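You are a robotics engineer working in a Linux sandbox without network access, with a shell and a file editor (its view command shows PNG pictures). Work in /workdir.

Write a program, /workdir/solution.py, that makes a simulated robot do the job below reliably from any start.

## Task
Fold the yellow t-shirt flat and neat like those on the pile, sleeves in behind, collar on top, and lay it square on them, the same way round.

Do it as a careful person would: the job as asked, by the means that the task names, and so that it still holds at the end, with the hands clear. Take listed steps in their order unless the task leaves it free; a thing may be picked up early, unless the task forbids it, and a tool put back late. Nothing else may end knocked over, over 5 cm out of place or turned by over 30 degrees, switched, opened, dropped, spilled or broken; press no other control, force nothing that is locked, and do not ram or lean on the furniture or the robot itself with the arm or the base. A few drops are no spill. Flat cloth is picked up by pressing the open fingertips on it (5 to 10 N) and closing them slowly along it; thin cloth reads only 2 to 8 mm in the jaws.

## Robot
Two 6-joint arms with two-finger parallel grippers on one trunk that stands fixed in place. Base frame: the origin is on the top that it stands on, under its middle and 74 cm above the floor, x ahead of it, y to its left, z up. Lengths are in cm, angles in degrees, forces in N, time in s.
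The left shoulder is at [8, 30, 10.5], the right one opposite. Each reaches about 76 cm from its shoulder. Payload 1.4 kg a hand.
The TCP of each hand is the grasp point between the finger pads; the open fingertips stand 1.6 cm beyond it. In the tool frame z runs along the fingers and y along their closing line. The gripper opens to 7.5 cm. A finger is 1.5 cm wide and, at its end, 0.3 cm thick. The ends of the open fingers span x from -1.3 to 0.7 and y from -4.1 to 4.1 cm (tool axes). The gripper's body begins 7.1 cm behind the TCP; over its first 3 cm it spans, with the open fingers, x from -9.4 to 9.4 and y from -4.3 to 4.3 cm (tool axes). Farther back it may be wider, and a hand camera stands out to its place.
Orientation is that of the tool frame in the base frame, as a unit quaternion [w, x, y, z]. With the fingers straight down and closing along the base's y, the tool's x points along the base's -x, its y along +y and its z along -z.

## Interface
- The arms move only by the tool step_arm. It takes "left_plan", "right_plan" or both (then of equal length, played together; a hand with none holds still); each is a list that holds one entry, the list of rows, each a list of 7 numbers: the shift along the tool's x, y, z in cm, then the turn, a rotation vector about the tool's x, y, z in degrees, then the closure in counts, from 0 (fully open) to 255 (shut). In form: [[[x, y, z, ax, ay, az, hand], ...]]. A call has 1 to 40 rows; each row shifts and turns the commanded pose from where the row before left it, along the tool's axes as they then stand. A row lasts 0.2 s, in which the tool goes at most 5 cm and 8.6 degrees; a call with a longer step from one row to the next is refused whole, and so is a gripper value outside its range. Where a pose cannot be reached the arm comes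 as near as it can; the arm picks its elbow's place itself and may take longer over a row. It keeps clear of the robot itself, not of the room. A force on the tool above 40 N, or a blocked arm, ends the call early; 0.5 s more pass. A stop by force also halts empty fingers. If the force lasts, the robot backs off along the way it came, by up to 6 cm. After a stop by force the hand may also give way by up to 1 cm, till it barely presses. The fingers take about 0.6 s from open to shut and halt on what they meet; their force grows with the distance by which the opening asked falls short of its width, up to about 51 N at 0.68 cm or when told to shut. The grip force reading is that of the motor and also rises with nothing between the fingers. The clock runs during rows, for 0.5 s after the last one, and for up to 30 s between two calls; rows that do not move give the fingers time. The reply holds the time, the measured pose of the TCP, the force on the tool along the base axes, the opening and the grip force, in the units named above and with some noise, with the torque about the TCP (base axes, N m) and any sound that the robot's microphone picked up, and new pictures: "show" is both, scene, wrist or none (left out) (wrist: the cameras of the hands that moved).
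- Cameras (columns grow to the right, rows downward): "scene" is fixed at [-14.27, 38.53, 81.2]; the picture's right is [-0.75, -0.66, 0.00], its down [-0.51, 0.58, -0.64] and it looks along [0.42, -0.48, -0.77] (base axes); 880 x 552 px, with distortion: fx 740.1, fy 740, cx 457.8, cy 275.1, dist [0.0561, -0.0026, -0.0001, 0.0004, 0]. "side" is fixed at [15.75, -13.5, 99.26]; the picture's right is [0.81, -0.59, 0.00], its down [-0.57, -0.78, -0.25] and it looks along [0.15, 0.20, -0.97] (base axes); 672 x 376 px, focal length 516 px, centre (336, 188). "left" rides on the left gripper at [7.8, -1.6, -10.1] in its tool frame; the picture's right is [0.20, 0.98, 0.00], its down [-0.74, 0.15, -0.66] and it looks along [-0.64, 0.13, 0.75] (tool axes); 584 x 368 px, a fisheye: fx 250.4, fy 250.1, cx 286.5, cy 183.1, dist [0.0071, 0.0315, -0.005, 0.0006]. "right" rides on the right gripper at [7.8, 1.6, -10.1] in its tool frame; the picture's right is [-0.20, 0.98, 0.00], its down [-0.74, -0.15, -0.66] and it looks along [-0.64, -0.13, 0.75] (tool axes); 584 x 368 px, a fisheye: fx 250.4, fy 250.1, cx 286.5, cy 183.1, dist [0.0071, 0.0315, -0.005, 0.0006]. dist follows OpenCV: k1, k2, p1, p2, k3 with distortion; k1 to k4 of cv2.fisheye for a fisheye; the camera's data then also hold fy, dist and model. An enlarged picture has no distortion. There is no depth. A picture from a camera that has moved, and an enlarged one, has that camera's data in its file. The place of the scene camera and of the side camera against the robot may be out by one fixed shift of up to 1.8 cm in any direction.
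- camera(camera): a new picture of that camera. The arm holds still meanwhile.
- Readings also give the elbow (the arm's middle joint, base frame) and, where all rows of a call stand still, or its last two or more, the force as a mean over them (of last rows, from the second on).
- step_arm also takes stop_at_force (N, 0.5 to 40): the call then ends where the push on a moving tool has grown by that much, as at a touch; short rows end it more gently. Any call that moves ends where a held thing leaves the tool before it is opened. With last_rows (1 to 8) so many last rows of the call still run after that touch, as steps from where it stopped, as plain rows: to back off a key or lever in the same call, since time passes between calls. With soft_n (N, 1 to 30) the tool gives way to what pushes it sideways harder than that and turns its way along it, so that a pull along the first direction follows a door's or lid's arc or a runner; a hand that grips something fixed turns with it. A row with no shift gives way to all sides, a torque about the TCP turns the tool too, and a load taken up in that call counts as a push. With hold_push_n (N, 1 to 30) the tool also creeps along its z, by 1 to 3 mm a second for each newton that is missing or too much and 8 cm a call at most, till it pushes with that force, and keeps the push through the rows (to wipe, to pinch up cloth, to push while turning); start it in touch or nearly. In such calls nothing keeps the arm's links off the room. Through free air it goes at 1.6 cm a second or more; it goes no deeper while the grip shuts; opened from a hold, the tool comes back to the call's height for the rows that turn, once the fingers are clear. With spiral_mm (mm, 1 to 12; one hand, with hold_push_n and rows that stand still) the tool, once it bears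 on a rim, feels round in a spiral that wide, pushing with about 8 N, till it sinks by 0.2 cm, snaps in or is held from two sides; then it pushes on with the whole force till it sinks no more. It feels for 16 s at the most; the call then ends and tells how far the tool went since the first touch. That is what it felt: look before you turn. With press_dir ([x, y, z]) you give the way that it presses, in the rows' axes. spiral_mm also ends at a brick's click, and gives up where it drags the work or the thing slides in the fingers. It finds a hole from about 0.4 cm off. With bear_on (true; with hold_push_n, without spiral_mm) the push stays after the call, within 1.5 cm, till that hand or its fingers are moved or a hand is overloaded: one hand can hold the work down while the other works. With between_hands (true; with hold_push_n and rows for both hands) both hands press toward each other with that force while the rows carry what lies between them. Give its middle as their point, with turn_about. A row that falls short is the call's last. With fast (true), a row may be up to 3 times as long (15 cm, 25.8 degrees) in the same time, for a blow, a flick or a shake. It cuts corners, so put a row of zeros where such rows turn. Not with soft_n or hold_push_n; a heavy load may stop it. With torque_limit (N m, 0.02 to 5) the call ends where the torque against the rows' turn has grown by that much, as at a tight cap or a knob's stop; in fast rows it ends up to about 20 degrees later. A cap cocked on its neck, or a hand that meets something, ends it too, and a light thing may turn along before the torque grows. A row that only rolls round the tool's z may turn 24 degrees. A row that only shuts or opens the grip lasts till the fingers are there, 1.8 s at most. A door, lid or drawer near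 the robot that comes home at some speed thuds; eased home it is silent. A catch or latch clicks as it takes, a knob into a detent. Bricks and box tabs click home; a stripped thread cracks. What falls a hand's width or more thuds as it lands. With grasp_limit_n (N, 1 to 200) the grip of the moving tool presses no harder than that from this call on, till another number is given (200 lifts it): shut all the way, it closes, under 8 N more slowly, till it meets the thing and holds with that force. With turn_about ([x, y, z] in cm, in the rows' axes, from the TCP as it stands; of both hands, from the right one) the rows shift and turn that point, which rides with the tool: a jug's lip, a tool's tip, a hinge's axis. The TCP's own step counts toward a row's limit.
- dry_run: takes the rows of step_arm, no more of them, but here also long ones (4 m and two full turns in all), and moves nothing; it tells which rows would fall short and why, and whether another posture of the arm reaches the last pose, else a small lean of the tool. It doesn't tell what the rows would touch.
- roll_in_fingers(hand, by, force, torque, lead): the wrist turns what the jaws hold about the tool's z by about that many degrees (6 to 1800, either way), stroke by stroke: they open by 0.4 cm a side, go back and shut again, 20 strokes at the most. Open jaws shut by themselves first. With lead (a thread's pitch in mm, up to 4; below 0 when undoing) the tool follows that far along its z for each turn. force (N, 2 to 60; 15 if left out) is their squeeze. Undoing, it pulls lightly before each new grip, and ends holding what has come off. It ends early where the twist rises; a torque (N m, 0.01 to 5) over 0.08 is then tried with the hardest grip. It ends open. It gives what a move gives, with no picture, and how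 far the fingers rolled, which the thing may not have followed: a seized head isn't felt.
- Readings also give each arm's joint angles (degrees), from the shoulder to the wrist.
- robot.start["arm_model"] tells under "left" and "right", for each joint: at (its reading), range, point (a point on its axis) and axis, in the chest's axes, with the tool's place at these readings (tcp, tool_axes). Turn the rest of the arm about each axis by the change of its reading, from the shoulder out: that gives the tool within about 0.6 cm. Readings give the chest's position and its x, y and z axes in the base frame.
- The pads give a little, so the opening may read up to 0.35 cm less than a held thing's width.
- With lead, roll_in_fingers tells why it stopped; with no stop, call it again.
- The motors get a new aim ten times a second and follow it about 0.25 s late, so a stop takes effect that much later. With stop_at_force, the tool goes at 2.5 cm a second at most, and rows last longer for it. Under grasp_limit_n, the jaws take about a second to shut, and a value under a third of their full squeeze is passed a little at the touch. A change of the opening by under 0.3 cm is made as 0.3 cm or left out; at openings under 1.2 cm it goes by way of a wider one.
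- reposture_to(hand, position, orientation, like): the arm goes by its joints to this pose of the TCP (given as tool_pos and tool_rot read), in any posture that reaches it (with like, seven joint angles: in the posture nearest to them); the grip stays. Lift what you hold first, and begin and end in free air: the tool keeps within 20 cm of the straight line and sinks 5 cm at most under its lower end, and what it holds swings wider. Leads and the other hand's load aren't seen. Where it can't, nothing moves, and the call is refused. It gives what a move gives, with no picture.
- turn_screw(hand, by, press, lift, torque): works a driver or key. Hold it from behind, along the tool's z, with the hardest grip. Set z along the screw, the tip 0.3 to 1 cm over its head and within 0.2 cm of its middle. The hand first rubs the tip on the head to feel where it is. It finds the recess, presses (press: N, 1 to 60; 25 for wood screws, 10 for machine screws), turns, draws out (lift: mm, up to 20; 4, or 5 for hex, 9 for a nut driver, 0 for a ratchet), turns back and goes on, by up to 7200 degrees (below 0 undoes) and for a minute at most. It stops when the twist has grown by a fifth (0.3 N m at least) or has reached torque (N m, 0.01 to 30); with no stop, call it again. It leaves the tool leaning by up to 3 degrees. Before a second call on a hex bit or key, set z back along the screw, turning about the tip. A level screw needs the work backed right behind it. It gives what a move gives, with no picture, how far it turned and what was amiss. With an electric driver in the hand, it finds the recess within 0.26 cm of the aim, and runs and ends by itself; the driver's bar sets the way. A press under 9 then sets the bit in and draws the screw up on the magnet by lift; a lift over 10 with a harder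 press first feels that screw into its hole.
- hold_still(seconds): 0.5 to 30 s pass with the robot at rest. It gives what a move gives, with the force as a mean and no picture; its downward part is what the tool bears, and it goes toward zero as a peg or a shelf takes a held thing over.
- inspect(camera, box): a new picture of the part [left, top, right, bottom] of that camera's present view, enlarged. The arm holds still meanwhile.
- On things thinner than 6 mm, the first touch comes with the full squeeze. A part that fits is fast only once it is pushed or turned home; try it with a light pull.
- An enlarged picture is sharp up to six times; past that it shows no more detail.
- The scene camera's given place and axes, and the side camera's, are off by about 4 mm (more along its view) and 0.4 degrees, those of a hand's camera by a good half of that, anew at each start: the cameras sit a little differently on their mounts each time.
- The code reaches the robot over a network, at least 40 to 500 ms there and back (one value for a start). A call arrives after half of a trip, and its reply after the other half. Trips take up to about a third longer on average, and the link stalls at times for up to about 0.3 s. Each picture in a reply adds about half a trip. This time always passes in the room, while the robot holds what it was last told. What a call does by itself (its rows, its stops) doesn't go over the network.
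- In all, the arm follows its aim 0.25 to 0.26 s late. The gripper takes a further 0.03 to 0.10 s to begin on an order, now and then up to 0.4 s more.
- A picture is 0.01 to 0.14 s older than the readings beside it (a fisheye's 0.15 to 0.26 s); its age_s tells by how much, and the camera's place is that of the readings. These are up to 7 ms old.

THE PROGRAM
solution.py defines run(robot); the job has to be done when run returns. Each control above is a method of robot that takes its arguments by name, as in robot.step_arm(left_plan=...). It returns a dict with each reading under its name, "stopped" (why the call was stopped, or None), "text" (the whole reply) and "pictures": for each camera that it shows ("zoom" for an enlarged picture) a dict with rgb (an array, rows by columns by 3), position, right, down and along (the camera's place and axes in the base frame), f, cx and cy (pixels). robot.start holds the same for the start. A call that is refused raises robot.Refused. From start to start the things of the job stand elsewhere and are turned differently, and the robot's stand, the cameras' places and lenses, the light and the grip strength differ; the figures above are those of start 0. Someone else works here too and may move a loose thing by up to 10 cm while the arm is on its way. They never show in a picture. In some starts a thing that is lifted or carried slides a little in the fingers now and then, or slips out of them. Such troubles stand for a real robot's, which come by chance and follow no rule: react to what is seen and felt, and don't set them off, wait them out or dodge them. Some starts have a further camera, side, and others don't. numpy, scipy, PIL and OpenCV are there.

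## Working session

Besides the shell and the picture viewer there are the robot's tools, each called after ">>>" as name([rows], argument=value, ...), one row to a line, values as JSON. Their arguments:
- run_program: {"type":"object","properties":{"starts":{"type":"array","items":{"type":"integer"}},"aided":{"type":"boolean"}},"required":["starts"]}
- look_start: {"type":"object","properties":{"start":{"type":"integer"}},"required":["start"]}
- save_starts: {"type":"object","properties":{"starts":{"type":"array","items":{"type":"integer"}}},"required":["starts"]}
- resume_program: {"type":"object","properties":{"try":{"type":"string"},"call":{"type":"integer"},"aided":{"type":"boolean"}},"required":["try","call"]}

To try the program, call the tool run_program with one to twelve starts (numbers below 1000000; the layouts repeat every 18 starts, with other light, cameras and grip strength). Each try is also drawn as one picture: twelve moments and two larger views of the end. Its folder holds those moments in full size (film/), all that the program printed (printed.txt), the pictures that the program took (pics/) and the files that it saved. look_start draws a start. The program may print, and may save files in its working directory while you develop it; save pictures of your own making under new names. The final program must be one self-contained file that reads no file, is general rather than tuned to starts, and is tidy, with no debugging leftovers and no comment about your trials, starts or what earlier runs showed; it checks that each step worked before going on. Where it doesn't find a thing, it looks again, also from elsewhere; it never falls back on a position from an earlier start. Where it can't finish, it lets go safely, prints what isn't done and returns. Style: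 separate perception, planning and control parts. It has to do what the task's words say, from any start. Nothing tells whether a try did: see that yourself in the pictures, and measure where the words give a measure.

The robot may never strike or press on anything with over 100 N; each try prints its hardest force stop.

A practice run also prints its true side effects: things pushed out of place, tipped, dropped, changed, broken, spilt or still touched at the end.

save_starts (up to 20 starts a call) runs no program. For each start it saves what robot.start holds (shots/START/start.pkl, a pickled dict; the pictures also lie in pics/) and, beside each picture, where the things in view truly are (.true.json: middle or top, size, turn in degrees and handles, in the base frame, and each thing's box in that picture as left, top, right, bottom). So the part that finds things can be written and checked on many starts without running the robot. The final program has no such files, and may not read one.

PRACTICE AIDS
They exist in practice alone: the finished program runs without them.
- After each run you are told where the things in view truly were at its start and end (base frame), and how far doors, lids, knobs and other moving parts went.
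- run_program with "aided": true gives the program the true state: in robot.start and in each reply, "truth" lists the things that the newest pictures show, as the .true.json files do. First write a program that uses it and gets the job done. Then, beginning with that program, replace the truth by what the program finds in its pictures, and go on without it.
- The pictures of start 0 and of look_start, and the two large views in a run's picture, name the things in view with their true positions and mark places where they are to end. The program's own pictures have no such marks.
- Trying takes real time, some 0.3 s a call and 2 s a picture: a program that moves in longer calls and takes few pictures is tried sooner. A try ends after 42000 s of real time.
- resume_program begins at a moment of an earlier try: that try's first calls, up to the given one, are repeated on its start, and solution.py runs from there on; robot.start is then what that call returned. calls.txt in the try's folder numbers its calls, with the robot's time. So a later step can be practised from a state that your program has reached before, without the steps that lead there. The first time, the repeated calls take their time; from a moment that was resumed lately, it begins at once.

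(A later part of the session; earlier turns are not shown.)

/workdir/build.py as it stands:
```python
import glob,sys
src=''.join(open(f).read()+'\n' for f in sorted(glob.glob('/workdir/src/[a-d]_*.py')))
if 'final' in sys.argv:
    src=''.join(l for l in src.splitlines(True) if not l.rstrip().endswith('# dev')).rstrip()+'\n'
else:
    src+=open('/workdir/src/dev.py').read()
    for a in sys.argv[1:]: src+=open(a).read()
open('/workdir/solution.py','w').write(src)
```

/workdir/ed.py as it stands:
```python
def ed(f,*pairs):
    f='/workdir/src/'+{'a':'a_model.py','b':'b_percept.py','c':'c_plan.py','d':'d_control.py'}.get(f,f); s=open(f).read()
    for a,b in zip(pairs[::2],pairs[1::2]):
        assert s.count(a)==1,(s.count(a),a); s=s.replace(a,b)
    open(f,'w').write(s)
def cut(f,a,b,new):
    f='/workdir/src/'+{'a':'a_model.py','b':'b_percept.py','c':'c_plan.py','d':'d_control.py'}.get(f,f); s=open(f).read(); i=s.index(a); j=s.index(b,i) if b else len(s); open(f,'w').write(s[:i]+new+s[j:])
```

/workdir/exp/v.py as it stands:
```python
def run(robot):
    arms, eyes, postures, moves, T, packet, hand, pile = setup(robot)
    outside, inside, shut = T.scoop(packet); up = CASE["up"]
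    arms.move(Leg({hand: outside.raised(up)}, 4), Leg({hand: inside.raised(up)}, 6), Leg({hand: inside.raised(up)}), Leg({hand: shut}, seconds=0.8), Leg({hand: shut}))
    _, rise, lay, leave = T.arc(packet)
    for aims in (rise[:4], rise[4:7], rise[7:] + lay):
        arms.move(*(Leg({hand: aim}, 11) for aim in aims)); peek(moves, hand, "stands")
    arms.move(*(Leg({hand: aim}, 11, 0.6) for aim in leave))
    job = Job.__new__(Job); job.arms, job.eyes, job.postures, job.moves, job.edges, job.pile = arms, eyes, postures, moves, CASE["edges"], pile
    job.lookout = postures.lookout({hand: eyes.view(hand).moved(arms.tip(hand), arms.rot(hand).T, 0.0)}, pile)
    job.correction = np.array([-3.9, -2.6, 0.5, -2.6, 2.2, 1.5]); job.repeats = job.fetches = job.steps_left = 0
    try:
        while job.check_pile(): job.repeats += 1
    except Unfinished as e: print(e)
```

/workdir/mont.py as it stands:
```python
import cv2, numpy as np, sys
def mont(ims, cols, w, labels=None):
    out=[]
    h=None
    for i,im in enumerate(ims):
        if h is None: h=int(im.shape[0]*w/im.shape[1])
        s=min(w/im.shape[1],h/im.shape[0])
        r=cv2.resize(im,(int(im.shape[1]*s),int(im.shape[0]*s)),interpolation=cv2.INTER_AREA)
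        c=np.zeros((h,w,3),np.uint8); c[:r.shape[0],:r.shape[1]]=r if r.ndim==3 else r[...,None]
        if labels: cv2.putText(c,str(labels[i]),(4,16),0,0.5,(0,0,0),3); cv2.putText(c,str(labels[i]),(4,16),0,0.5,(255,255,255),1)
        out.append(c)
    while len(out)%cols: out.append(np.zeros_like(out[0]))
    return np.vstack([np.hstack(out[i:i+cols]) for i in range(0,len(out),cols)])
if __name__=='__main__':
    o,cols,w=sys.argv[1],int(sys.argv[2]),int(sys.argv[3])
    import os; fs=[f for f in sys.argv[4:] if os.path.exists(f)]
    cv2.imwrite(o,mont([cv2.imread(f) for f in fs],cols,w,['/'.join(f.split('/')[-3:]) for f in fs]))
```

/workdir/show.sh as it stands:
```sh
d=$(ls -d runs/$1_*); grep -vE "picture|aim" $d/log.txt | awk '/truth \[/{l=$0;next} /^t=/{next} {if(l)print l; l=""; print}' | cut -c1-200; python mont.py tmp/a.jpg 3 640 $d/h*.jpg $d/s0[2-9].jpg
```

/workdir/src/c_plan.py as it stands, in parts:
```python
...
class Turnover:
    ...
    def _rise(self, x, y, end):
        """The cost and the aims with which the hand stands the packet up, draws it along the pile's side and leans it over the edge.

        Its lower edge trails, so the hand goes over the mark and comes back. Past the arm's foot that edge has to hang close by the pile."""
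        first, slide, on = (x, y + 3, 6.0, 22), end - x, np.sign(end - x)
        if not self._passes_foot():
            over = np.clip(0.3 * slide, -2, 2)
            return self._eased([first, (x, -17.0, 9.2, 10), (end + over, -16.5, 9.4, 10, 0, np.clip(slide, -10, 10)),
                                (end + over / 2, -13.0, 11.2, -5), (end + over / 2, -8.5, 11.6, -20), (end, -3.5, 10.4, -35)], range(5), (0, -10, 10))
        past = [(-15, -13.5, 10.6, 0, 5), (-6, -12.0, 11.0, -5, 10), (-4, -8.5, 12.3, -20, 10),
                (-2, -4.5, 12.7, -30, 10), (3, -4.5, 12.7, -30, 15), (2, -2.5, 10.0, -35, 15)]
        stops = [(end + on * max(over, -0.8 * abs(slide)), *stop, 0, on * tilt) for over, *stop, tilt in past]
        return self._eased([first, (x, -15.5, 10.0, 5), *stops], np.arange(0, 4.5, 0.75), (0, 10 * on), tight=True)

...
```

```bash
cd /workdir && sed -n 300,571p src/c_plan.py | cut -c1-200
```

```text
        hand, side = nearer_hand(self.site.pile.middle()), self.site.open_side()
        place = slab.middle() + 4.0 * heading(self.site.pile.angle + 90 * side)
        yaw = self.facing(hand, place, self.site.pile.angle - 90 * side)
        return self.near({hand: Aim(at_height(place, rim_height + 6.4), yaw, tuple(-10 * heading(yaw)))})


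def edge_grasp(point, inward, depth):
    """A pinch across the rim, with the inner finger this far on the cloth."""
    gap = min(depth + 2.0, FULL_GAP)
    return Grasp(point + (depth - gap / 2) * inward, angle_of(inward), gap)


def usable_corners(outline, site):
    index, angle, inward = outline.corners()
    index = index[on_grid(site.free, outline.rim[index] + 1.5 * inward[index])]
    return outline.rim[index], inward[index], angle[index]


def corner_grasps(outline, site, released, depth, rng):
    """Choices of one or two pinches on an unrecognised shirt, best first, given where the hands last let go of it.

    What hung lowest lies farthest from there, and is a true corner of the shirt."""
    points, inward, angle = usable_corners(outline, site)
    merit = rng.normal(0, 0.5, len(points)) - 0.04 * angle
    picks = []
    if len(points) and len(released) == 2:
        height = abs((points - released[0]) @ turned(unit(released[0] - released[1]), 90))
        apex = np.argmax(height + merit)
        ends = [np.argmax(merit - length(points - place)) for place in released]
        ends.sort(key=lambda i: rng.normal(0, 2) - length(points[i] - points[apex]))
        picks = [[apex, end] for end in ends if height[apex] > 9 and length(points[apex] - points[end]) > 22]
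        merit += height
    elif len(points) and len(released) == 1:
        far = np.argmax(length(points - released[0]) + merit)
        near = np.argmax(length(points - points[far]) + merit)
        picks = [[far, near]] if length(points[far] - points[near]) > 38 else []
        merit += length(points - released[0])
    else:
        merit += 0.3 * np.minimum(points[:, 0], 24)
        depth += 1.0
    choices = [[edge_grasp(points[i], inward[i], depth) for i in pick] for pick in picks + list(np.argsort(-merit)[:, None])]
    cells = GRID[grown(outline.mask, -1.5) & site.free]
    if len(cells):
        choices.append([Grasp(cells[np.argmin(length(cells - site.centre))], 90.0, FULL_GAP)])
    return choices


def fold_line(side):
    """The shoulder end and the hem end of a side fold, in the pattern."""
    return np.array([[2.8, side * 9.5], [SHIRT_LENGTH, side * 10.6]])


def open_fold_line(outline, match, site):
    """Both ends of a side fold's line on the table, if the shirt lies open around them; else None."""
    best, line = 0.0, None
    for side in (1, -1):
        landmarks = np.array([NECK, HEM]) * [1, side]
        shifts = [local_shift(outline, match, length(OPEN.points - mark) < 8, 1.6) for mark in landmarks]
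        ends = match.place(fold_line(side) + shifts - [0, site.fold_shift()])
        gaps, nearest = cKDTree(outline.rim).query(ends)
        ends = outline.rim[nearest]
        fits = [match.fit[length(OPEN.points - mark) < 8].mean() for mark in landmarks]
        merit = min(fits) + match.fit[side * OPEN.points[:, 1] > FOLDED_WIDTH / 2].mean()
        if min(fits) > 0.45 and gaps.max() < 1.0 and merit > 1.2 and ends[:, 0].mean() > best and on_grid(site.free, ends).all():
            best, line = ends[:, 0].mean(), ends
    return line


def line_grasps(ends, depth):
    """Pinches that gather the cloth into a ridge along the line between two rim points."""
    along = unit(ends[1] - ends[0])
    return [Grasp(end + inset * along, angle_of(along) + 90, 4.2) for end, inset in zip(ends, (2.2, -0.6 * depth))]


def side_grasps(outline, match, site, depth):
    """Choices of pinches at the top and the bottom of one side of a recognised shirt, best first."""
    places, inward = match.place(OPEN.points), -turned(OPEN.normals, match.angle)
    seam = OPEN.points[:, 0] < SHIRT_LENGTH - 0.1
    lying = (ndimage.uniform_filter1d(match.fit, 3, mode="wrap") > 0.55) & seam & (abs(OPEN.points[:, 1]) > NECK[1])
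    points, inward, local = places[lying], inward[lying], OPEN.points[lying]
    doubt = np.zeros(len(points))
    tips, tip_inward, _ = usable_corners(outline, site)
    if len(tips):
        gap, nearest = OPEN.tree.query(match.local(tips))
        points, inward = np.r_[points, tips], np.r_[inward, tip_inward]
        local, doubt = np.r_[local, OPEN.points[nearest]], np.r_[doubt, np.where(gap < 5, gap, np.inf)]
    doubt += np.where(on_grid(site.free, points + inward), 0.4 * np.maximum(24 - points[:, 0], 0), np.inf)
    choices = []
    for side in (1, -1) if len(points) else ():
        wanted = np.array([fold_line(side)[0], [SHIRT_LENGTH - 1.5, side * HEM[1]]])
        cost = length((local - wanted[:, None]) * [[[1.4, 0.7]], [[1.0, 1.0]]]) + doubt
        top, bottom = cost.argmin(1)
        if cost[0, top] < 23 and cost[1, bottom] < 14:
            choices.append((cost[0, top] + cost[1, bottom], [edge_grasp(points[i], inward[i], depth) for i in (top, bottom)]))
    return [grasps for _, grasps in sorted(choices, key=lambda choice: choice[0])]


def shoulder_grasps(outline, match, site, depth):
    """Pinches on the rim nearest to where the far shoulder and hem corner belong, whether or not they lie flat."""
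    free = np.flatnonzero(on_grid(site.free, outline.rim - outline.normals) & outline.sure)
    wanted = match.place(np.array([(6.0, 16.0), HEM]) * [1, far_side(match)])
    picks = free[length(outline.rim[free] - wanted[:, None]).argmin(1)] if len(free) else []
    return [[edge_grasp(outline.rim[i], -outline.normals[i], depth) for i in picks]] if len(picks) else []


def sleeve_grasps(outline, match, site, depth):
    """Choices of one pinch, the nearest to a sleeve's tip first. Hanging from there brings front and back into line again."""
    points, inward, _ = usable_corners(outline, site)
    return [[edge_grasp(points[i], inward[i], depth)] for i in np.argsort(length(abs(match.local(points)) - SLEEVE_TIP))]


def far_side(frame):
    """The sign of y, in a shirt's frame, on the side away from the robot."""
    return 1 if wrapped(frame.angle) < 0 else -1


def plan_fetch(postures, outline, pile):
    """A pinch on a shirt that lies on or beside the pile, or None."""
    depth, beside = depth_of(outline.mask), pile.outside(GRID)
    cost = np.where((depth > 1) & (abs(beside) > 2) & postures.site.table, 0.1 * length(GRID - postures.site.centre) - np.minimum(depth, 5), np.inf)
    while cost.min() < np.inf:
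        cell = np.unravel_index(np.argmin(cost), cost.shape)
        point = at_height(GRID[cell], (PILE_HEIGHT + 0.5) * (beside[cell] < 0))
        options = [(hand, Aim(point, postures.facing(hand, point, pile.angle + quarter), gap=6.0)) for hand in HANDS for quarter in (0, 90, 180, 270)
                   if (pile.outside(point[:2] + np.outer([3, -3], heading(pile.angle + quarter + 90))) * np.sign(beside[cell])).min() > 1]
        strains = [postures.strain(hand, [aim], exact=True) for hand, aim in options]
        if min(strains, default=np.inf) < np.inf:
            return dict([options[np.argmin(strains)]])
        cost[length(GRID - point[:2]) < 4] = np.inf
    return None


def plan_shove(postures, packet, goal):
    """A hand's aims before and after it slides the packet toward a goal by pressing on it; or None.

    The fingers press where the friction under the shirt has its line of action, so that the cloth keeps its shape."""
    depth, middle = -packet.outside(GRID), packet.middle()
    cells, inner = GRID[depth > 0], GRID[depth > min(8.0, depth.max() - 0.5)]
    turn = np.clip(wrapped(goal.angle - packet.angle), -MOST_TURN, MOST_TURN)
    moved = Frame(goal.middle(), turn)
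    slip = unit(moved.place(cells - middle) - cells)
    pull, moment = slip.mean(0), (turned(cells - middle, 90) * slip).sum(1).mean()
    point = inner[np.argmin(length(inner - middle - turned(pull, -90) * moment / (pull @ pull + 0.1)))]
    start, end = at_height(point, 0.6), at_height(moved.place(point - middle), 0.6)
    options = [(hand, Aim(start, yaw, gap=FULL_GAP), Aim(end, yaw + 1.08 * turn, gap=FULL_GAP))
               for hand in HANDS for yaw in postures.chains[hand].bearing(start) + np.arange(-105, 106, 15)]
    costs = [postures.strain(hand, aims, exact=True) + 0.3 * length(start[:2] - postures.chains[hand].foot)
             + 0.1 * abs(wrapped(aims[0].yaw - packet.angle, 180)) for hand, *aims in options]
    hand, *aims = options[np.argmin(costs)]
    return [{hand: aim} for aim in aims] if min(costs) < np.inf else None


def plan_slide(postures, frame, goal, lead):
    """Both hands' aims before and after they slide the shirt at full length from one frame to another; or None.

    They press so far from its middle line, on the side that goes ahead, since cloth can be pulled but not pushed."""
    middle = np.array([SHIRT_LENGTH / 2, 0])
    side = np.sign(frame.local(goal.place(middle))[1])
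    for reach in (13.5, 11.5, 9.5):
        spots = {hand: middle + [-far_side(frame) * SIDE[hand] * reach, side * lead] for hand in HANDS}
        costs, aims = zip(*(postures.splayed({hand: Aim(at_height(where.place(spot), 0.6), wrapped(where.angle + 90, 180), gap=FULL_GAP)
                                              for hand, spot in spots.items()}) for where in (frame, goal)))
        if max(costs) < 15:
            return aims
    return None


@dataclass
class Flip:
    """How both hands take an edge of the shirt and lay it over.

    ends are the hands' last places in the shirt's frame, way is their direction on the table,
    and still marks the part of the rim that stays lying."""
    aims: dict
    ends: dict
    way: np.ndarray
    height: float
    slant: float
    still: np.ndarray

    def drag(self):
        """How far the inner fingers draw the shirt along as they close."""
        return -0.42 * np.mean([aim.gap for aim in self.aims.values()]) * self.way

    def course(self, postures, frame):
        """The cost and the stops of the hands' arcs over a shirt that lies in this frame.

        In the last two they open and brush on over the edge, so that it lies down flat."""
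        runs = {hand: frame.place(self.ends[hand]) - aim.pos[:2] for hand, aim in self.aims.items()}
        costs, stops = zip(*(postures.splayed({
            hand: Aim(at_height(aim.pos[:2] + share * runs[hand] + beyond * self.way, self.height + rise * min(length(runs[hand]), 21.0)),
                      aim.yaw, tuple(aim.lean - leant * self.slant * self.way), 2.5 * (beyond > 0))
            for hand, aim in self.aims.items()}, range(-24, 25, 12))
            for share, beyond, rise, leant in ((0.25, 0, 0.29, 0), (0.57, 0, 0.36, 0.2), (0.83, 0, 0.23, 0.6), (1, 0, 0, 1), (1, 1, 0.01, 0.8), (1, 6, 0, 0))))
        return sum(costs), stops


def near_fold(match, site):
    """How far from its middle line a face-down shirt's near side should be folded."""
    return FOLDED_WIDTH / 2 - far_side(match) * site.fold_shift()


def near_side_flaw(outline, match, site):
    """The worst fault of the near side's fold, as a multiple of what is allowed."""
    ends, bulge = folded_edge(outline, match, -far_side(match))
    top, bottom = ends - near_fold(match, site)
    log("NOTE near", *ends.round(1), bulge.round(1))  # dev
    return max(abs(top) / 1.5, abs(bottom) / 2.0, abs(top - bottom) / 2.5, bulge / 1.3)


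def far_side_flaw(match):
    """How much of the rim that should lie open is out of place, as a multiple of what is allowed."""
    return (1 - match.fit[far_side(match) * OPEN.points[:, 1] > -6].mean()) / 0.25


def place_for_side_flip(match, site):
    """Where the shirt has to lie for the fingers to find room on the table at its far sleeve; None if they do as it is."""
    side, limit = far_side(match), min(site.front - 1.3, site.reach - 6.5, 48.7)
    tip = np.array(SLEEVE_TIP) * [1, side]
    if match.place(tip)[0] < limit:
        return None
    angle = -side * 86.0
    return Frame(np.array([limit - 1.2 - turned(tip, angle)[0], site.middle(40) - 2 * side - turned(OPEN.middle, angle)[1]]), angle)


def side_flip_grasps(outline, match):
    """Pinches across the tip of the far sleeve and the far side seam, at the hem."""
    side = far_side(match)
    inward, local = -side * heading(match.angle + 90), match.local(outline.rim) * [1, side]
    unfit = 50 * (outline.normals @ inward > -0.5)
    corner = local[np.argmax(local @ [0.6, 0.8])]
    tip, seam = (outline.rim[np.argmin(length(local - wanted) + unfit)] for wanted in ((SLEEVE_TIP[0], 30.0), corner - (2.0, 0.0)))
    return [Grasp(tip + 1.3 * inward, angle_of(inward), 4.6), edge_grasp(seam, inward, 3.0)]


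def plan_side_flip(postures, outline, match):
    """The flip of the far side about a line that runs parallel to the near fold, or None."""
    side, aims = far_side(match), postures.share(side_flip_grasps(outline, match))
    if aims is None:
        return None
    ends, near = {}, folded_edge(outline, match, -side)[0]
    for hand, aim in aims.items():
        x, y = match.local(aim.pos) * [1, side]
        fold = FOLDED_WIDTH - np.interp(x, (0, SHIRT_LENGTH), near) + 0.5 * (near[0] - near_fold(match, postures.site))
        ends[hand] = x, side * (2 * fold - y + aim.gap / 2)
    slant = np.clip(3 * (match.place(list(ends.values()))[:, 0].min() - 10), 0, 25)
    return Flip(aims, ends, -side * heading(match.angle + 90), 1.6, slant, side * match.local(outline.rim)[:, 1] < 6)


def plan_hem_flip(postures, outline, strip):
    """The flip of a strip's hem onto its shoulders, or None where the two arms have no room for it."""
    side, way, depth = far_side(strip), -heading(strip.angle), 3.2
    across = {hand: -SIDE[hand] * (strip.width / 2 - 2.6) for hand in HANDS}
    grasps = {hand: edge_grasp(strip.place([strip.length + strip.skew * y / strip.width, y]), way, depth) for hand, y in across.items()}
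    cost, aims = postures.splayed({hand: Aim(at_height(grasp.point, 0.0), wrapped(strip.angle + side * 90), gap=grasp.gap)
                                   for hand, grasp in grasps.items()})
    ends = {hand: (2 * PACKET_LENGTH - strip.length + depth + 1.8, y) for hand, y in across.items()}
    flip = Flip(aims, ends, way, 2.5, 0.0, strip.local(outline.rim)[:, 0] < 26)
    return flip if cost < 25 and flip.course(postures, Frame(strip.origin + flip.drag(), strip.angle))[0] < 135 else None


def place_for_hem_flip(postures, outline, strip):
    """Where the strip has to lie for that flip, or None."""
    sign = -far_side(strip)
    for dx, dy, turn in sorted(itertools.product((0, -2, 2), (0, -2, 2, 4, 6, 8), (0, -6, 8)), key=lambda d: length(np.array(d) * [1, 1, 0.3])):
        goal = strip.moved([29 + dx, sign * (dy - 4)], sign * (112 + turn))
        if not postures.site.taken[goal.outside(GRID) < -1].any() and plan_hem_flip(postures, outline, goal):
            return goal
    return None


@dataclass
```

```bash
cd /workdir && sed -n 286,352p src/d_control.py && cat tmp/t5.py && cat tmp/show.sh
```

```text
    def shove(self, starts, ends):
        """Slides the shirt along by pressing the open fingertips of one or both hands on it."""
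        self._approach({hand: aim.raised(3.5) for hand, aim in starts.items()}, 7.0)
        turn = max(abs(end.yaw - starts[hand].yaw) for hand, end in ends.items())
        self.arms.move(Leg(starts, seconds=1.0))
        goals = {hand: self.arms.tip(hand) + end.pos - starts[hand].pos for hand, end in ends.items()}
        self.arms.move(Leg(ends, 12, max(turn / 50, 0.6)))
        ends = {hand: end.to(end.pos + at_height(np.clip(goals[hand] - self.arms.tip(hand), -3, 3), 0.0)) for hand, end in ends.items()}
        self.arms.move(Leg(ends, 6, 0.4), *(Leg({hand: end.to(goals[hand] + up * UP) for hand, end in ends.items()}, 20) for up in (1.0, 7.0)))

    def _feel_for_table(self, hand, aim):
        """Lowers the hand by little steps, and returns how far above this aim it meets the table."""
        for up in np.arange(1.4, -2.0, -0.6):
            self.arms.move(Leg({hand: aim.raised(up)}, 2.5))
            if self.arms.tip(hand)[2] - self.arms.aim[hand].pos[2] > 1.3:
                break
        return self.arms.tip(hand)[2] - aim.pos[2]

    def turn_over(self, turnover, packet, aside):
        """Takes the packet by all the layers of its outer side and turns it over onto the pile. Returns where that now stands."""
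        hand, (outside, inside, shut) = turnover.hand, turnover.scoop(packet)
        self.travel({hand: outside.raised(8.0)}, after=[Leg({hand: outside.raised(3.0)}, 12)])
        log("NOTE packet", [*packet.origin, packet.angle, packet.length, packet.width, turnover.way]); peek(self, hand, "before")  # dev
        up = self._feel_for_table(hand, outside) + 0.2
        log("NOTE z0", up)  # dev
        self.arms.move(Leg({hand: outside.raised(up)}, 4), Leg({hand: inside.raised(up)}, 6), Leg({hand: inside.raised(up)}),
                       Leg({hand: shut}, seconds=0.8), Leg({hand: shut}))
        self._check_grip([hand])
        peek(self, hand, "shut")  # dev
        arc = partial(turnover.arc, packet, up=max(up - 0.2, 0))
        for aims in arc(aside)[1:3]:
            while len(aims) > 2 and turnover._passes_foot(): self.arms.move(*(Leg({hand: aim}, 11) for aim in aims[:3])); peek(self, hand, "stands"); aims = aims[3:]  # dev
            self.arms.move(*(Leg({hand: aim}, 11) for aim in aims))
            self._check_grip([hand])
            peek(self, hand, "stands" if aims[-1].pos[2] > 9 else "down")  # dev
        pile = self.postures.site.pile
        slide = turnover.way * pile_slide(PlanView([self.eyes.view(hand)], [], PILE_RIM_HEIGHT), pile, turnover.way)
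        log("NOTE slide", slide)  # dev
        *_, lay, leave = arc(aside + slide)
        self.arms.move(Leg({hand: lay[-1].raised(0.3 * abs(slide))}, 6), *(Leg({hand: aim}, 11, 0.6) for aim in leave))
        self.released = []
        return Frame(pile.place([0, slide]), pile.angle)

    def stroke(self, stops):
        self.travel(stops[0], after=[Leg(stop, 14) for stop in stops[1:]])

    def put_down(self):
        """After a mishap: lays whatever hangs in the hands in the middle of the table, and clears them."""
        released = self.released
        for _ in range(3):
            try:
                held = [hand for hand in HANDS if self.arms.holds(hand) and self.arms.tip(hand)[2] > 7]
                idle = [hand for hand in HANDS if hand not in held]
                if idle:
                    self._let_go(idle)
                    self.released = released
                if held:
                    centre = self.postures.site.centre
                    aims = {hand: Aim(at_height(centre + [-2, SIDE[hand] * 14], 4.0), SIDE[hand] * -20.0) for hand in held}
                    high = {hand: aim.to(at_height(aim.pos, max(self.arms.tip(hand)[2], 25.0))) for hand, aim in aims.items()}
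                    self.arms.move(*self.postures.route(self.arms.aim, high), Leg(aims, 30))
                    self._let_go(held)
                return
            except Interrupted:
                continue

exec(open('devlib.py').read())
rng=np.random.default_rng(1)
for i in (map(int,sys.argv[2:]) if len(sys.argv)>2 else range(18)):
    pile0,site,P=layout(i)
    for k in range(int(sys.argv[1])):
        d=(rng.uniform(-1.5,1.5,2)+[-0.5,0.6],rng.uniform(-1,5)) if k else (np.array([-1.0,0.3]),1)
        pile=pile0.moved(pile0.middle()+d[0],pile0.angle+d[1]); P.site=Site(json.load(open(f'tmp/edges{i}.json')),pile)
        t0=time.time(); T=plan_turnover(P,*eval(os.environ.get("V","0,0")))
        if T is None: print(i,'NONE'); continue
        b=T.berth(pile); c,a1,a2,a3=T.arc(b); a2=a2+a3
        def f(a):
            R=orient(P.chains[T.hand],a.vector()[None])[0][0]; z=turned(R[:2,2],-pile.angle)
            return f"{(pile.local(a.pos)[1]*T.way):.1f}/{np.degrees(np.arctan2(z[1]*T.way,-R[2,2])):.0f}"
        print(i,"N" if T._passes_foot() else " ","roll",T.roll,'sl',T.slant,'sk',T.skew,'off',T.offset,'c',round(c),'|',*map(f,a1),'|',*map(f,a2),f' {time.time()-t0:.0f}s')
date; python tmp/res.py $1 | cut -c1-200; python - $1 <<'P'
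import cv2,glob,sys
from mont import mont
fs=sorted(glob.glob(f'runs/{sys.argv[1]}_*/h*.jpg')); ims=[cv2.imread(f) for f in fs]
import numpy as np
h=cv2.cvtColor(ims[-1],cv2.COLOR_BGR2HSV); m=((h[...,0]>18)&(h[...,0]<30)&(h[...,1]>140)&(h[...,2]>110)).astype(np.uint8); d=cv2.blur(m.astype(np.float32),(101,101)); y,x=np.unravel_index(d.argmax(),d.shape)
ims.append(cv2.resize(cv2.getRectSubPix(ims[-1],(300,190),(float(x),float(y))),(584,368),interpolation=cv2.INTER_CUBIC))
cv2.imwrite('tmp/a.jpg',mont(ims,4,440))
P
```

```bash
cd /workdir && cp -r src tmp/src_ctx17 && cat > tmp/e1.py <<'E'
from ed import *
ed('c', '''        past = [(-15, -13.5, 10.6, 0, 5), (-6, -12.0, 11.0, -5, 10), (-4, -8.5, 12.3, -20, 10),
                (-2, -4.5, 12.7, -30, 10), (3, -4.5, 12.7, -30, 15), (2, -2.5, 10.0, -35, 15)]''',
'''        past = [(-8.5, -15.0, 9.6, 5, 8), (-6, -12.0, 11.0, -5, 10), (-4, -8.5, 12.3, -20, 10), (-2, -4.5, 12.7, -30, 10),
                (3, -4.5, 12.7, -30, 15), (2, -2.5, 10.0, -35, 15), (1, 1.0, 8.0, -50, 15)]''',
'[first, (x, -15.5, 10.0, 5), *stops]', '[first, (x, -17.0, 9.2, 10), *stops]')
E
PYTHONPATH=. python tmp/e1.py && python build.py && python tmp/t5.py 3 7 9 5 && python build.py exp/l7.py exp/v.py
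```

```text
7 N roll 1 sl 45 sk 0 off 19.5 c 8 | -22.5/27 -17.0/-10 -15.0/0 -12.0/9 -8.5/10 -4.5/0 -4.5/0 -2.5/-10 1.0/-15 | 1.3/-17 4.3/-20 5.7/-17 13.3/-10 13.3/0  11s
7 N roll 1 sl 45 sk 0 off 19.5 c 6 | -22.6/47 -17.0/-5 -15.0/-0 -12.0/5 -8.5/5 -4.5/0 -4.5/-5 -2.5/-10 1.0/-15 | 1.2/-17 4.2/-19 5.7/-15 13.2/-9 13.2/5  11s
7 N roll 1 sl 45 sk 0 off 18.0 c 6 | -22.5/27 -17.0/-5 -15.0/-9 -12.0/4 -8.5/5 -4.5/0 -4.5/0 -2.5/-10 1.0/-15 | 1.3/-17 4.3/-19 5.8/-17 13.3/-10 13.3/0  11s
9 N roll -1 sl 45 sk 0 off -18.0 c 6 | -22.6/62 -17.0/0 -15.0/0 -12.0/0 -8.5/0 -4.5/0 -4.5/-5 -2.5/-10 1.0/-15 | 1.2/-15 4.2/-17 5.7/-15 13.3/-7 13.3/5  11s
9 N roll -1 sl 45 sk 0 off -18.0 c 6 | -22.6/52 -17.0/5 -15.0/-0 -12.0/-0 -8.5/-0 -4.5/-0 -4.5/-4 -2.5/-10 1.0/-15 | 1.2/-15 4.2/-17 5.8/-15 13.3/-7 13.3/5  11s
9 N roll -1 sl 45 sk 0 off -19.5 c 6 | -22.5/47 -17.0/-5 -15.0/5 -12.0/5 -8.5/5 -4.5/-0 -4.5/-5 -2.5/-10 1.0/-15 | 1.2/-17 4.2/-19 5.8/-15 13.2/-9 13.2/5  11s
5   roll 1 sl 45 sk -10 off 9.0 c 7 | -22.5/62 -17.0/10 -14.5/10 -13.0/0 -8.5/-5 -3.5/-5 | 0.2/-12 3.2/-12 4.7/-10 12.3/0 12.3/10  9s
5   roll 1 sl 45 sk -10 off 9.0 c 7 | -22.4/2 -17.0/10 -16.5/10 -13.0/-5 -8.5/-5 -3.5/-5 | 0.3/-10 3.3/-10 4.8/-9 12.3/0 12.3/10  9s
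5 N roll 1 sl 45 sk -10 off 7.5 c 7 | -22.3/62 -17.0/5 -15.0/5 -12.0/10 -8.5/10 -4.5/10 -4.5/5 -2.5/0 1.0/-5 | 1.3/-10 4.3/-12 5.8/-9 13.3/0 13.3/10  11s
```

>>> resume_program(try="046_start277", call=126, aided=true)

```text
start 277: the program ran to its end; ended at 260 s after 17 calls; force stops 0; side effects: none; picture: runs/052_start277/film.png
truly, at the start (base frame, cm): yellow t-shirt middle [19.2, 14.5, 3.6], its own corners (two of the hem, then the upper outer ends) [[19.7, 15.4, 2.4], [19.1, 16.0, 0.1], [17.9, 9.9, 0.1], [15.8, 24.2, 0.1]], the middle of its top edge [12.2, 15.0, 0.5], 18% lying open; folded teal t-shirt middle [14.0, 50.5, 3.1], turned 65.0 degrees; folded red t-shirt middle [14.6, 50.7, 1.0], turned 63.0 degrees
truly, at the end (base frame, cm): yellow t-shirt middle [15.3, 50.2, 5.6], its own corners (two of the hem, then the upper outer ends) [[6.6, 44.8, 3.3], [7.8, 56.6, 4.8], [12.7, 48.6, 5.4], [12.1, 53.0, 5.9]], the middle of its top edge [5.1, 52.3, 4.3], 29% lying open; folded teal t-shirt middle [13.7, 51.4, 3.1], turned 58.0 degrees; folded red t-shirt middle [14.6, 50.7, 1.0], turned 62.0 degrees; sun cap middle [-13.0, 64.0, 4.7], turned 160.0 degrees
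```

```bash
cd /workdir && bash tmp/show.sh 052; grep -E "NOTE|truth pile|ON PILE|slab" runs/052_start277/log.txt | cut -c1-220
```

```text
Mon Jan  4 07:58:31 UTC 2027
## runs/052_start277 
   stands [ 17.7 -10.4  11. ] 0.81 [14.4 -9.8  1.7] [ 11.3 -11.1   8.8] [ 19.2 -11.6   3.5] [ 16.5 -11.8   8.1] [ 11.2 -11.    4.8]
   PILE [-0.7  0.7] -7.0
   stands [ 7.8 -3.3 12.5] 0.81 [ 8.6 -8.3  2.5] [ 1.7 -5.1 10.5] [10.4 -8.2  7.5] [ 7.5 -6.2 10.6] [ 3.3 -7.1  5.6]
   stands [9.4 5.3 6.2] 0.81 [ 7.2 -8.3  3.3] [3.2 2.6 4.8] [11.3 -2.2  5.6] [8.7 1.6 5.7] [ 2.4 -2.4  4.5]
   TRUE edges [ 1.9 -0.9  2.3  1.2] centre [ 2.  -0.3] neck [ 3.7 -3.9] hem [ 8.9 -9.4] [3.7 1.3] top 8.6
   NOTE edges [-0.2 -2.3  0.9  2.1] creases 8.3125 flaw 1.6
   TRUE edges [ 1.9 -1.1  2.2  1.3] centre [ 2.  -0.2] neck [ 3.7 -3.8] hem [ 8.9 -9.4] [3.7 1.3] top 8.0
   NOTE edges [-0.4 -2.4  0.9  2.2] creases 3.5 flaw 0.98
      truth pile [14.0, 50.5, 3.1] 65.0
      truth pile [13.7, 51.4, 3.1] 58.0
   slab [ 3.2 54.8] 343.3 laid [ 0.  -0.3] 4 P50 22.5x21.5 tp1.8 sk-1.6 ov0.7 f0.89 c-4.0
   ON PILE [[8.9, -9.4], [3.7, 1.3], [12.1, -3.0], [9.3, 0.4], [3.7, -3.9]] {'centre': [15.2, 50.1, 5.6], 'corners': [[3.7, 45.5, 5.8], [21.6, 38.1, 5.8], [25.8, 56.4, 5.9], [9.1, 62.0, 5.2]], 'top_z': 8.6, 'lies_open': 
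NOTE edges [-0.2 -2.3  0.9  2.1] creases 8.3125 flaw 1.6
   slab [ 2.9 54.9] 343.6 laid [-0.  -0.3] 5 P52 23.0x21.3 tp1.7 sk-0.9 ov0.8 f0.90 c-2.2
   ON PILE [[8.9, -9.4], [3.7, 1.3], [12.1, -2.9], [9.2, 0.5], [3.7, -3.8]] {'centre': [15.3, 50.2, 5.6], 'corners': [[4.1, 44.9, 5.0], [21.5, 38.1, 5.8], [26.5, 56.1, 6.0], [9.1, 62.1, 5.2]], 'top_z': 8.0, 'lies_open': 
NOTE edges [-0.4 -2.4  0.9  2.2] creases 3.5 flaw 0.98
```

View /workdir/tmp/a.jpg

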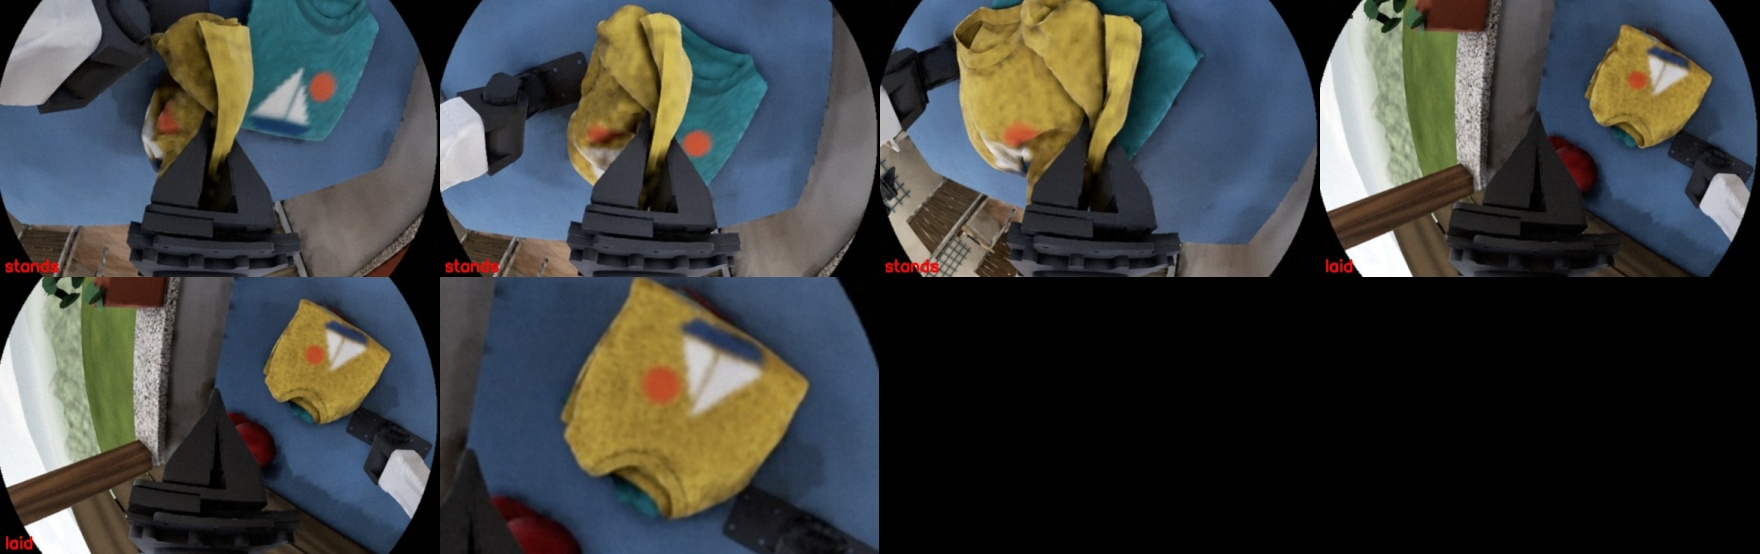

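```bash
cd /workdir && python build.py && timeout 500 python fake.py 8 pack 2>&1 | tail -5
```

```text
scenarios used up
```

>>> run_program(starts=[342,343,344,345,346,347,349,351,353,355,359,369], aided=true)

```text
start 342: the program ran to its end; ended at 550 s after 278 calls; force stops 0; side effects: none; picture: runs/053_start342/film.png
truly, at the start (base frame, cm): yellow t-shirt middle [24.2, 17.5, 3.6], its own corners (two of the hem, then the upper outer ends) [[24.3, 18.5, 2.4], [23.5, 18.8, 0.1], [24.7, 12.7, 0.1], [17.4, 25.2, 0.1]], the middle of its top edge [17.5, 15.3, 0.5], 18% lying open; folded teal t-shirt middle [24.0, 51.3, 3.1], turned 87.0 degrees; folded red t-shirt middle [24.2, 52.4, 1.0], turned 85.0 degrees
truly, at the end (base frame, cm): yellow t-shirt middle [24.2, 52.0, 5.5], its own corners (two of the hem, then the upper outer ends) [[13.5, 46.7, 4.9], [14.6, 57.9, 4.6], [20.9, 45.4, 6.5], [23.4, 54.8, 4.8]], the middle of its top edge [14.1, 55.2, 4.3], 27% lying open; folded teal t-shirt middle [24.0, 51.3, 3.1], turned 87.0 degrees; folded red t-shirt middle [24.2, 52.4, 1.0], turned 85.0 degrees

start 343: the program ran to its end; ended at 411 s after 194 calls; force stops 0; side effects: none; picture: runs/053_start343/film.png
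truly, at the start (base frame, cm): yellow t-shirt middle [21.8, 1.8, 3.6], its own corners (two of the hem, then the upper outer ends) [[22.5, 2.5, 2.4], [22.0, 3.2, 0.1], [19.4, -2.4, 0.1], [20.8, 11.9, 0.1]], the middle of its top edge [15.1, 3.9, 0.5], 18% lying open; folded teal t-shirt middle [29.3, 37.1, 3.1], turned 97.0 degrees; folded red t-shirt middle [29.1, 37.5, 1.0], turned 94.0 degrees
truly, at the end (base frame, cm): yellow t-shirt middle [30.6, 38.0, 5.4], its own corners (two of the hem, then the upper outer ends) [[21.6, 28.4, 4.4], [20.5, 39.8, 5.1], [28.7, 33.4, 4.8], [27.5, 39.3, 5.5]], the middle of its top edge [19.7, 37.1, 4.9], 29% lying open; folded teal t-shirt middle [29.2, 37.4, 3.1], turned 97.0 degrees; folded red t-shirt middle [29.1, 37.5, 1.0], turned 94.0 degrees

start 344: the program ran to its end; ended at 409 s after 188 calls; force stops 0; side effects: none; picture: runs/053_start344/film.png
truly, at the start (base frame, cm): yellow t-shirt middle [18.4, 9.7, 3.6], its own corners (two of the hem, then the upper outer ends) [[18.7, 10.7, 2.4], [17.9, 11.1, 0.1], [18.0, 4.9, 0.1], [13.1, 18.4, 0.1]], the middle of its top edge [11.4, 8.7, 0.5], 18% lying open; folded teal t-shirt middle [22.6, 55.8, 3.1], turned 79.0 degrees; folded red t-shirt middle [22.9, 57.0, 1.0], turned 76.0 degrees
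truly, at the end (base frame, cm): yellow t-shirt middle [23.6, 55.9, 5.3], its own corners (two of the hem, then the upper outer ends) [[11.5, 51.5, 5.6], [13.9, 63.0, 4.6], [20.8, 50.0, 5.8], [21.6, 59.9, 5.0]], the middle of its top edge [13.3, 58.5, 4.9], 27% lying open; folded teal t-shirt middle [22.6, 55.8, 3.1], turned 79.0 degrees

start 345: the program ran to its end; ended at 445 s after 210 calls; force stops 0; side effects: none; picture: runs/053_start345/film.png
truly, at the start (base frame, cm): yellow t-shirt middle [21.1, 12.8, 3.6], its own corners (two of the hem, then the upper outer ends) [[21.9, 13.4, 2.4], [21.5, 14.2, 0.1], [18.1, 9.0, 0.1], [21.6, 23.0, 0.1]], the middle of its top edge [14.7, 15.9, 0.5], 18% lying open; folded teal t-shirt middle [25.7, 53.1, 3.1], turned 115.0 degrees; folded red t-shirt middle [25.5, 54.1, 1.0], turned 113.0 degrees
truly, at the end (base frame, cm): yellow t-shirt middle [26.9, 53.2, 5.4], its own corners (two of the hem, then the upper outer ends) [[21.4, 44.8, 4.8], [17.6, 50.8, 4.5], [26.9, 46.7, 5.6], [21.8, 55.6, 5.2]], the middle of its top edge [16.6, 47.1, 4.3], 28% lying open; folded teal t-shirt middle [25.7, 53.1, 3.1], turned 115.0 degrees; folded red t-shirt middle [25.5, 54.1, 1.0], turned 113.0 degrees

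start 346: the program ran to its end; ended at 272 s after 147 calls; force stops 0; side effects: none; picture: runs/053_start346/film.png
truly, at the start (base frame, cm): yellow t-shirt middle [22.9, 13.6, 3.6], its own corners (two of the hem, then the upper outer ends) [[23.3, 14.5, 2.4], [22.6, 15.0, 0.1], [22.1, 8.8, 0.1], [18.4, 22.8, 0.1]], the middle of its top edge [15.8, 13.2, 0.5], 18% lying open; folded teal t-shirt middle [29.6, 41.6, 3.1], turned 61.0 degrees; folded red t-shirt middle [30.3, 41.8, 1.0], turned 59.0 degrees
truly, at the end (base frame, cm): yellow t-shirt middle [31.8, 42.1, 5.3], its own corners (two of the hem, then the upper outer ends) [[20.9, 43.3, 4.3], [25.0, 49.8, 4.7], [25.7, 37.1, 5.4], [31.1, 45.3, 5.3]], the middle of its top edge [22.0, 48.5, 4.3], 29% lying open; folded teal t-shirt middle [29.6, 41.6, 3.1], turned 61.0 degrees; folded red t-shirt middle [30.3, 41.8, 1.0], turned 59.0 degrees

start 347: the program ran to its end; ended at 373 s after 180 calls; force stops 0; side effects: none; picture: runs/053_start347/film.png
truly, at the start (base frame, cm): yellow t-shirt middle [18.6, 6.3, 3.6], its own corners (two of the hem, then the upper outer ends) [[19.3, 7.0, 2.4], [18.8, 7.7, 0.1], [16.2, 2.1, 0.1], [17.6, 16.4, 0.1]], the middle of its top edge [11.9, 8.4, 0.5], 18% lying open; folded teal t-shirt middle [18.0, 56.5, 3.1], turned 82.0 degrees; folded red t-shirt middle [18.3, 57.9, 1.0], turned 79.0 degrees
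truly, at the end (base frame, cm): yellow t-shirt middle [19.7, 56.8, 5.3], its own corners (two of the hem, then the upper outer ends) [[9.6, 52.5, 4.3], [10.5, 61.5, 4.6], [15.9, 51.8, 5.2], [16.1, 60.5, 5.7]], the middle of its top edge [7.7, 56.6, 4.3], 30% lying open; folded teal t-shirt middle [18.0, 56.5, 3.1], turned 82.0 degrees; folded red t-shirt middle [18.3, 57.9, 1.0], turned 79.0 degrees

start 349: the program crashed; ended at 537 s after 281 calls; force stops 0; side effects: child tee is still touched; picture: runs/053_start349/film.png
truly, at the start (base frame, cm): yellow t-shirt middle [19.2, 14.5, 3.6], its own corners (two of the hem, then the upper outer ends) [[19.7, 15.4, 2.4], [19.1, 16.0, 0.1], [17.9, 9.9, 0.1], [15.8, 24.2, 0.1]], the middle of its top edge [12.2, 15.0, 0.5], 18% lying open; folded teal t-shirt middle [14.0, 50.5, 3.1], turned 65.0 degrees; folded red t-shirt middle [14.6, 50.7, 1.0], turned 63.0 degrees
truly, at the end (base frame, cm): yellow t-shirt middle [13.1, 48.3, 6.8], its own corners (two of the hem, then the upper outer ends) [[3.2, 45.1, 3.0], [6.4, 55.8, 8.5], [9.0, 46.2, 5.5], [11.7, 53.2, 7.7]], the middle of its top edge [3.4, 52.9, 5.5], 19% lying open; folded teal t-shirt middle [13.8, 50.8, 3.1], turned 63.0 degrees; folded red t-shirt middle [14.6, 50.7, 1.0], turned 63.0 degrees; sun cap middle [-13.0, 64.0, 4.7], turned 160.0 degrees
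Traceback (most recent call last):
  File "solution.py", line 2011, in run
    job.work()
    ~~~~~~~~^^
  File "solution.py", line 1776, in work
    following, self.misses = step(), 0
                             ~~~~^^
  File "solution.py", line 1972, in carry
    self._note_pile(self.moves.turn_over(self.turnover, packet, self.trim[1]))
                    ~~~~~~~~~~~~~~~~~~~~^^^^^^^^^^^^^^^^^^^^^^^^^^^^^^^^^^^^^
  File "solution.py", line 1714, in turn_over
    self.arms.move(*(Leg({hand: aim}, 11) for aim in aims))
    ~~~~~~~~~~~~~~^^^^^^^^^^^^^^^^^^^^^^^^^^^^^^^^^^^^^^^^^
  File "solution.py", line 1498, in move
    for first in range(0, len(rows[hands[0]]), 40):
                                   ~~~~~^^^
IndexError: list index out of range

start 351: the program crashed; ended at 323 s after 172 calls; force stops 0; side effects: child tee is still touched; picture: runs/053_start351/film.png
truly, at the start (base frame, cm): yellow t-shirt middle [20.6, -13.6, 3.6], its own corners (two of the hem, then the upper outer ends) [[19.7, -14.2, 2.4], [20.0, -15.0, 0.1], [23.8, -10.1, 0.1], [19.3, -23.8, 0.1]], the middle of its top edge [26.7, -17.2, 0.5], 18% lying open; sun cap middle [43.0, -64.0, 4.7], turned -20.0 degrees; folded teal t-shirt middle [7.5, -55.1, 3.1], turned -85.0 degrees; folded red t-shirt middle [7.7, -55.7, 1.0], turned -88.0 degrees
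truly, at the end (base frame, cm): yellow t-shirt middle [5.9, -52.4, 7.0], its own corners (two of the hem, then the upper outer ends) [[14.0, -48.1, 4.8], [14.6, -53.8, 4.6], [6.9, -49.2, 7.2], [8.5, -56.5, 6.3]], the middle of its top edge [14.8, -51.7, 4.3], 18% lying open; folded teal t-shirt middle [7.5, -55.1, 3.1], turned -85.0 degrees; folded red t-shirt middle [7.7, -55.7, 1.0], turned -88.0 degrees; sun cap middle [43.0, -64.0, 4.7], turned -20.0 degrees
Traceback (most recent call last):
  File "solution.py", line 2011, in run
    job.work()
    ~~~~~~~~^^
  File "solution.py", line 1776, in work
    following, self.misses = step(), 0
                             ~~~~^^
  File "solution.py", line 1972, in carry
    self._note_pile(self.moves.turn_over(self.turnover, packet, self.trim[1]))
                    ~~~~~~~~~~~~~~~~~~~~^^^^^^^^^^^^^^^^^^^^^^^^^^^^^^^^^^^^^
  File "solution.py", line 1714, in turn_over
    self.arms.move(*(Leg({hand: aim}, 11) for aim in aims))
    ~~~~~~~~~~~~~~^^^^^^^^^^^^^^^^^^^^^^^^^^^^^^^^^^^^^^^^^
  File "solution.py", line 1498, in move
    for first in range(0, len(rows[hands[0]]), 40):
                                   ~~~~~^^^
IndexError: list index out of range

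start 353: the program ran to its end; ended at 714 s after 305 calls; force stops 0; side effects: none; picture: runs/053_start353/film.png
truly, at the start (base frame, cm): yellow t-shirt middle [20.9, -3.6, 3.6], its own corners (two of the hem, then the upper outer ends) [[21.6, -2.9, 2.4], [21.2, -2.2, 0.1], [18.2, -7.7, 0.1], [20.4, 6.6, 0.1]], the middle of its top edge [14.2, -1.1, 0.5], 18% lying open; folded teal t-shirt middle [26.5, 34.2, 3.1], turned 91.0 degrees; folded red t-shirt middle [26.5, 35.1, 1.0], turned 88.0 degrees
truly, at the end (base frame, cm): yellow t-shirt middle [28.4, 35.7, 5.5], its own corners (two of the hem, then the upper outer ends) [[20.1, 30.7, 4.8], [20.4, 38.3, 4.8], [25.1, 29.4, 6.5], [24.2, 40.8, 5.4]], the middle of its top edge [16.8, 32.9, 4.3], 28% lying open; folded teal t-shirt middle [26.4, 34.5, 3.1], turned 92.0 degrees; folded red t-shirt middle [26.5, 35.1, 1.0], turned 88.0 degrees

start 355: the program ran to its end; ended at 501 s after 242 calls; force stops 0; side effects: none; picture: runs/053_start355/film.png
truly, at the start (base frame, cm): yellow t-shirt middle [25.9, 9.7, 3.6], its own corners (two of the hem, then the upper outer ends) [[26.0, 10.7, 2.4], [25.2, 11.0, 0.1], [26.3, 4.9, 0.1], [19.2, 17.5, 0.1]], the middle of its top edge [19.1, 7.6, 0.5], 18% lying open; folded teal t-shirt middle [30.0, 35.5, 3.1], turned 110.0 degrees; folded red t-shirt middle [29.7, 36.1, 1.0], turned 107.0 degrees
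truly, at the end (base frame, cm): yellow t-shirt middle [31.3, 37.3, 5.4], its own corners (two of the hem, then the upper outer ends) [[25.2, 29.1, 4.8], [22.2, 38.0, 4.4], [31.4, 31.1, 6.0], [26.5, 41.9, 5.1]], the middle of its top edge [20.5, 31.6, 4.3], 28% lying open; folded teal t-shirt middle [29.9, 35.6, 3.1], turned 110.0 degrees; folded red t-shirt middle [29.7, 36.1, 1.0], turned 107.0 degrees

start 359: the program ran to its end; ended at 569 s after 250 calls; force stops 0; side effects: none; picture: runs/053_start359/film.png
truly, at the start (base frame, cm): yellow t-shirt middle [16.6, 7.1, 3.6], its own corners (two of the hem, then the upper outer ends) [[17.3, 7.8, 2.4], [16.8, 8.6, 0.1], [14.1, 3.0, 0.1], [15.8, 17.3, 0.1]], the middle of its top edge [9.9, 9.4, 0.5], 18% lying open; folded teal t-shirt middle [24.7, 54.4, 3.1], turned 112.0 degrees; folded red t-shirt middle [24.5, 55.1, 1.0], turned 109.0 degrees
truly, at the end (base frame, cm): yellow t-shirt middle [25.2, -2.3, 0.7], its own corners (two of the hem, then the upper outer ends) [[34.4, 17.7, 0.2], [18.6, 20.0, 0.4], [28.9, -11.7, 1.4], [43.1, -12.4, 0.2]], the middle of its top edge [18.1, -20.5, 0.2], 71% lying open; folded teal t-shirt middle [24.7, 54.4, 3.1], turned 112.0 degrees; folded red t-shirt middle [24.5, 55.1, 1.0], turned 109.0 degrees
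Not done: cap.

start 369: the program crashed; ended at 299 s after 130 calls; force stops 0; side effects: child tee is still touched; picture: runs/053_start369/film.png
truly, at the start (base frame, cm): yellow t-shirt middle [20.6, -13.6, 3.6], its own corners (two of the hem, then the upper outer ends) [[19.7, -14.2, 2.4], [20.0, -15.0, 0.1], [23.8, -10.1, 0.1], [19.3, -23.8, 0.1]], the middle of its top edge [26.7, -17.2, 0.5], 18% lying open; sun cap middle [43.0, -64.0, 4.7], turned -20.0 degrees; folded teal t-shirt middle [7.5, -55.1, 3.1], turned -85.0 degrees; folded red t-shirt middle [7.7, -55.7, 1.0], turned -88.0 degrees
truly, at the end (base frame, cm): yellow t-shirt middle [5.2, -52.1, 7.0], its own corners (two of the hem, then the upper outer ends) [[13.1, -46.2, 4.3], [13.1, -55.0, 4.9], [6.5, -47.9, 5.5], [8.7, -55.5, 6.9]], the middle of its top edge [15.5, -50.1, 4.3], 17% lying open; folded teal t-shirt middle [7.5, -55.1, 3.1], turned -85.0 degrees; folded red t-shirt middle [7.7, -55.7, 1.0], turned -88.0 degrees; sun cap middle [43.0, -64.0, 4.7], turned -20.0 degrees
Traceback (most recent call last):
  File "solution.py", line 2011, in run
    job.work()
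    ~~~~~~~~^^
  File "solution.py", line 1776, in work
    following, self.misses = step(), 0
                             ~~~~^^
  File "solution.py", line 1972, in carry
    self._note_pile(self.moves.turn_over(self.turnover, packet, self.trim[1]))
                    ~~~~~~~~~~~~~~~~~~~~^^^^^^^^^^^^^^^^^^^^^^^^^^^^^^^^^^^^^
  File "solution.py", line 1714, in turn_over
    self.arms.move(*(Leg({hand: aim}, 11) for aim in aims))
    ~~~~~~~~~~~~~~^^^^^^^^^^^^^^^^^^^^^^^^^^^^^^^^^^^^^^^^^
  File "solution.py", line 1498, in move
    for first in range(0, len(rows[hands[0]]), 40):
                                   ~~~~~^^^
IndexError: list index out of range
```

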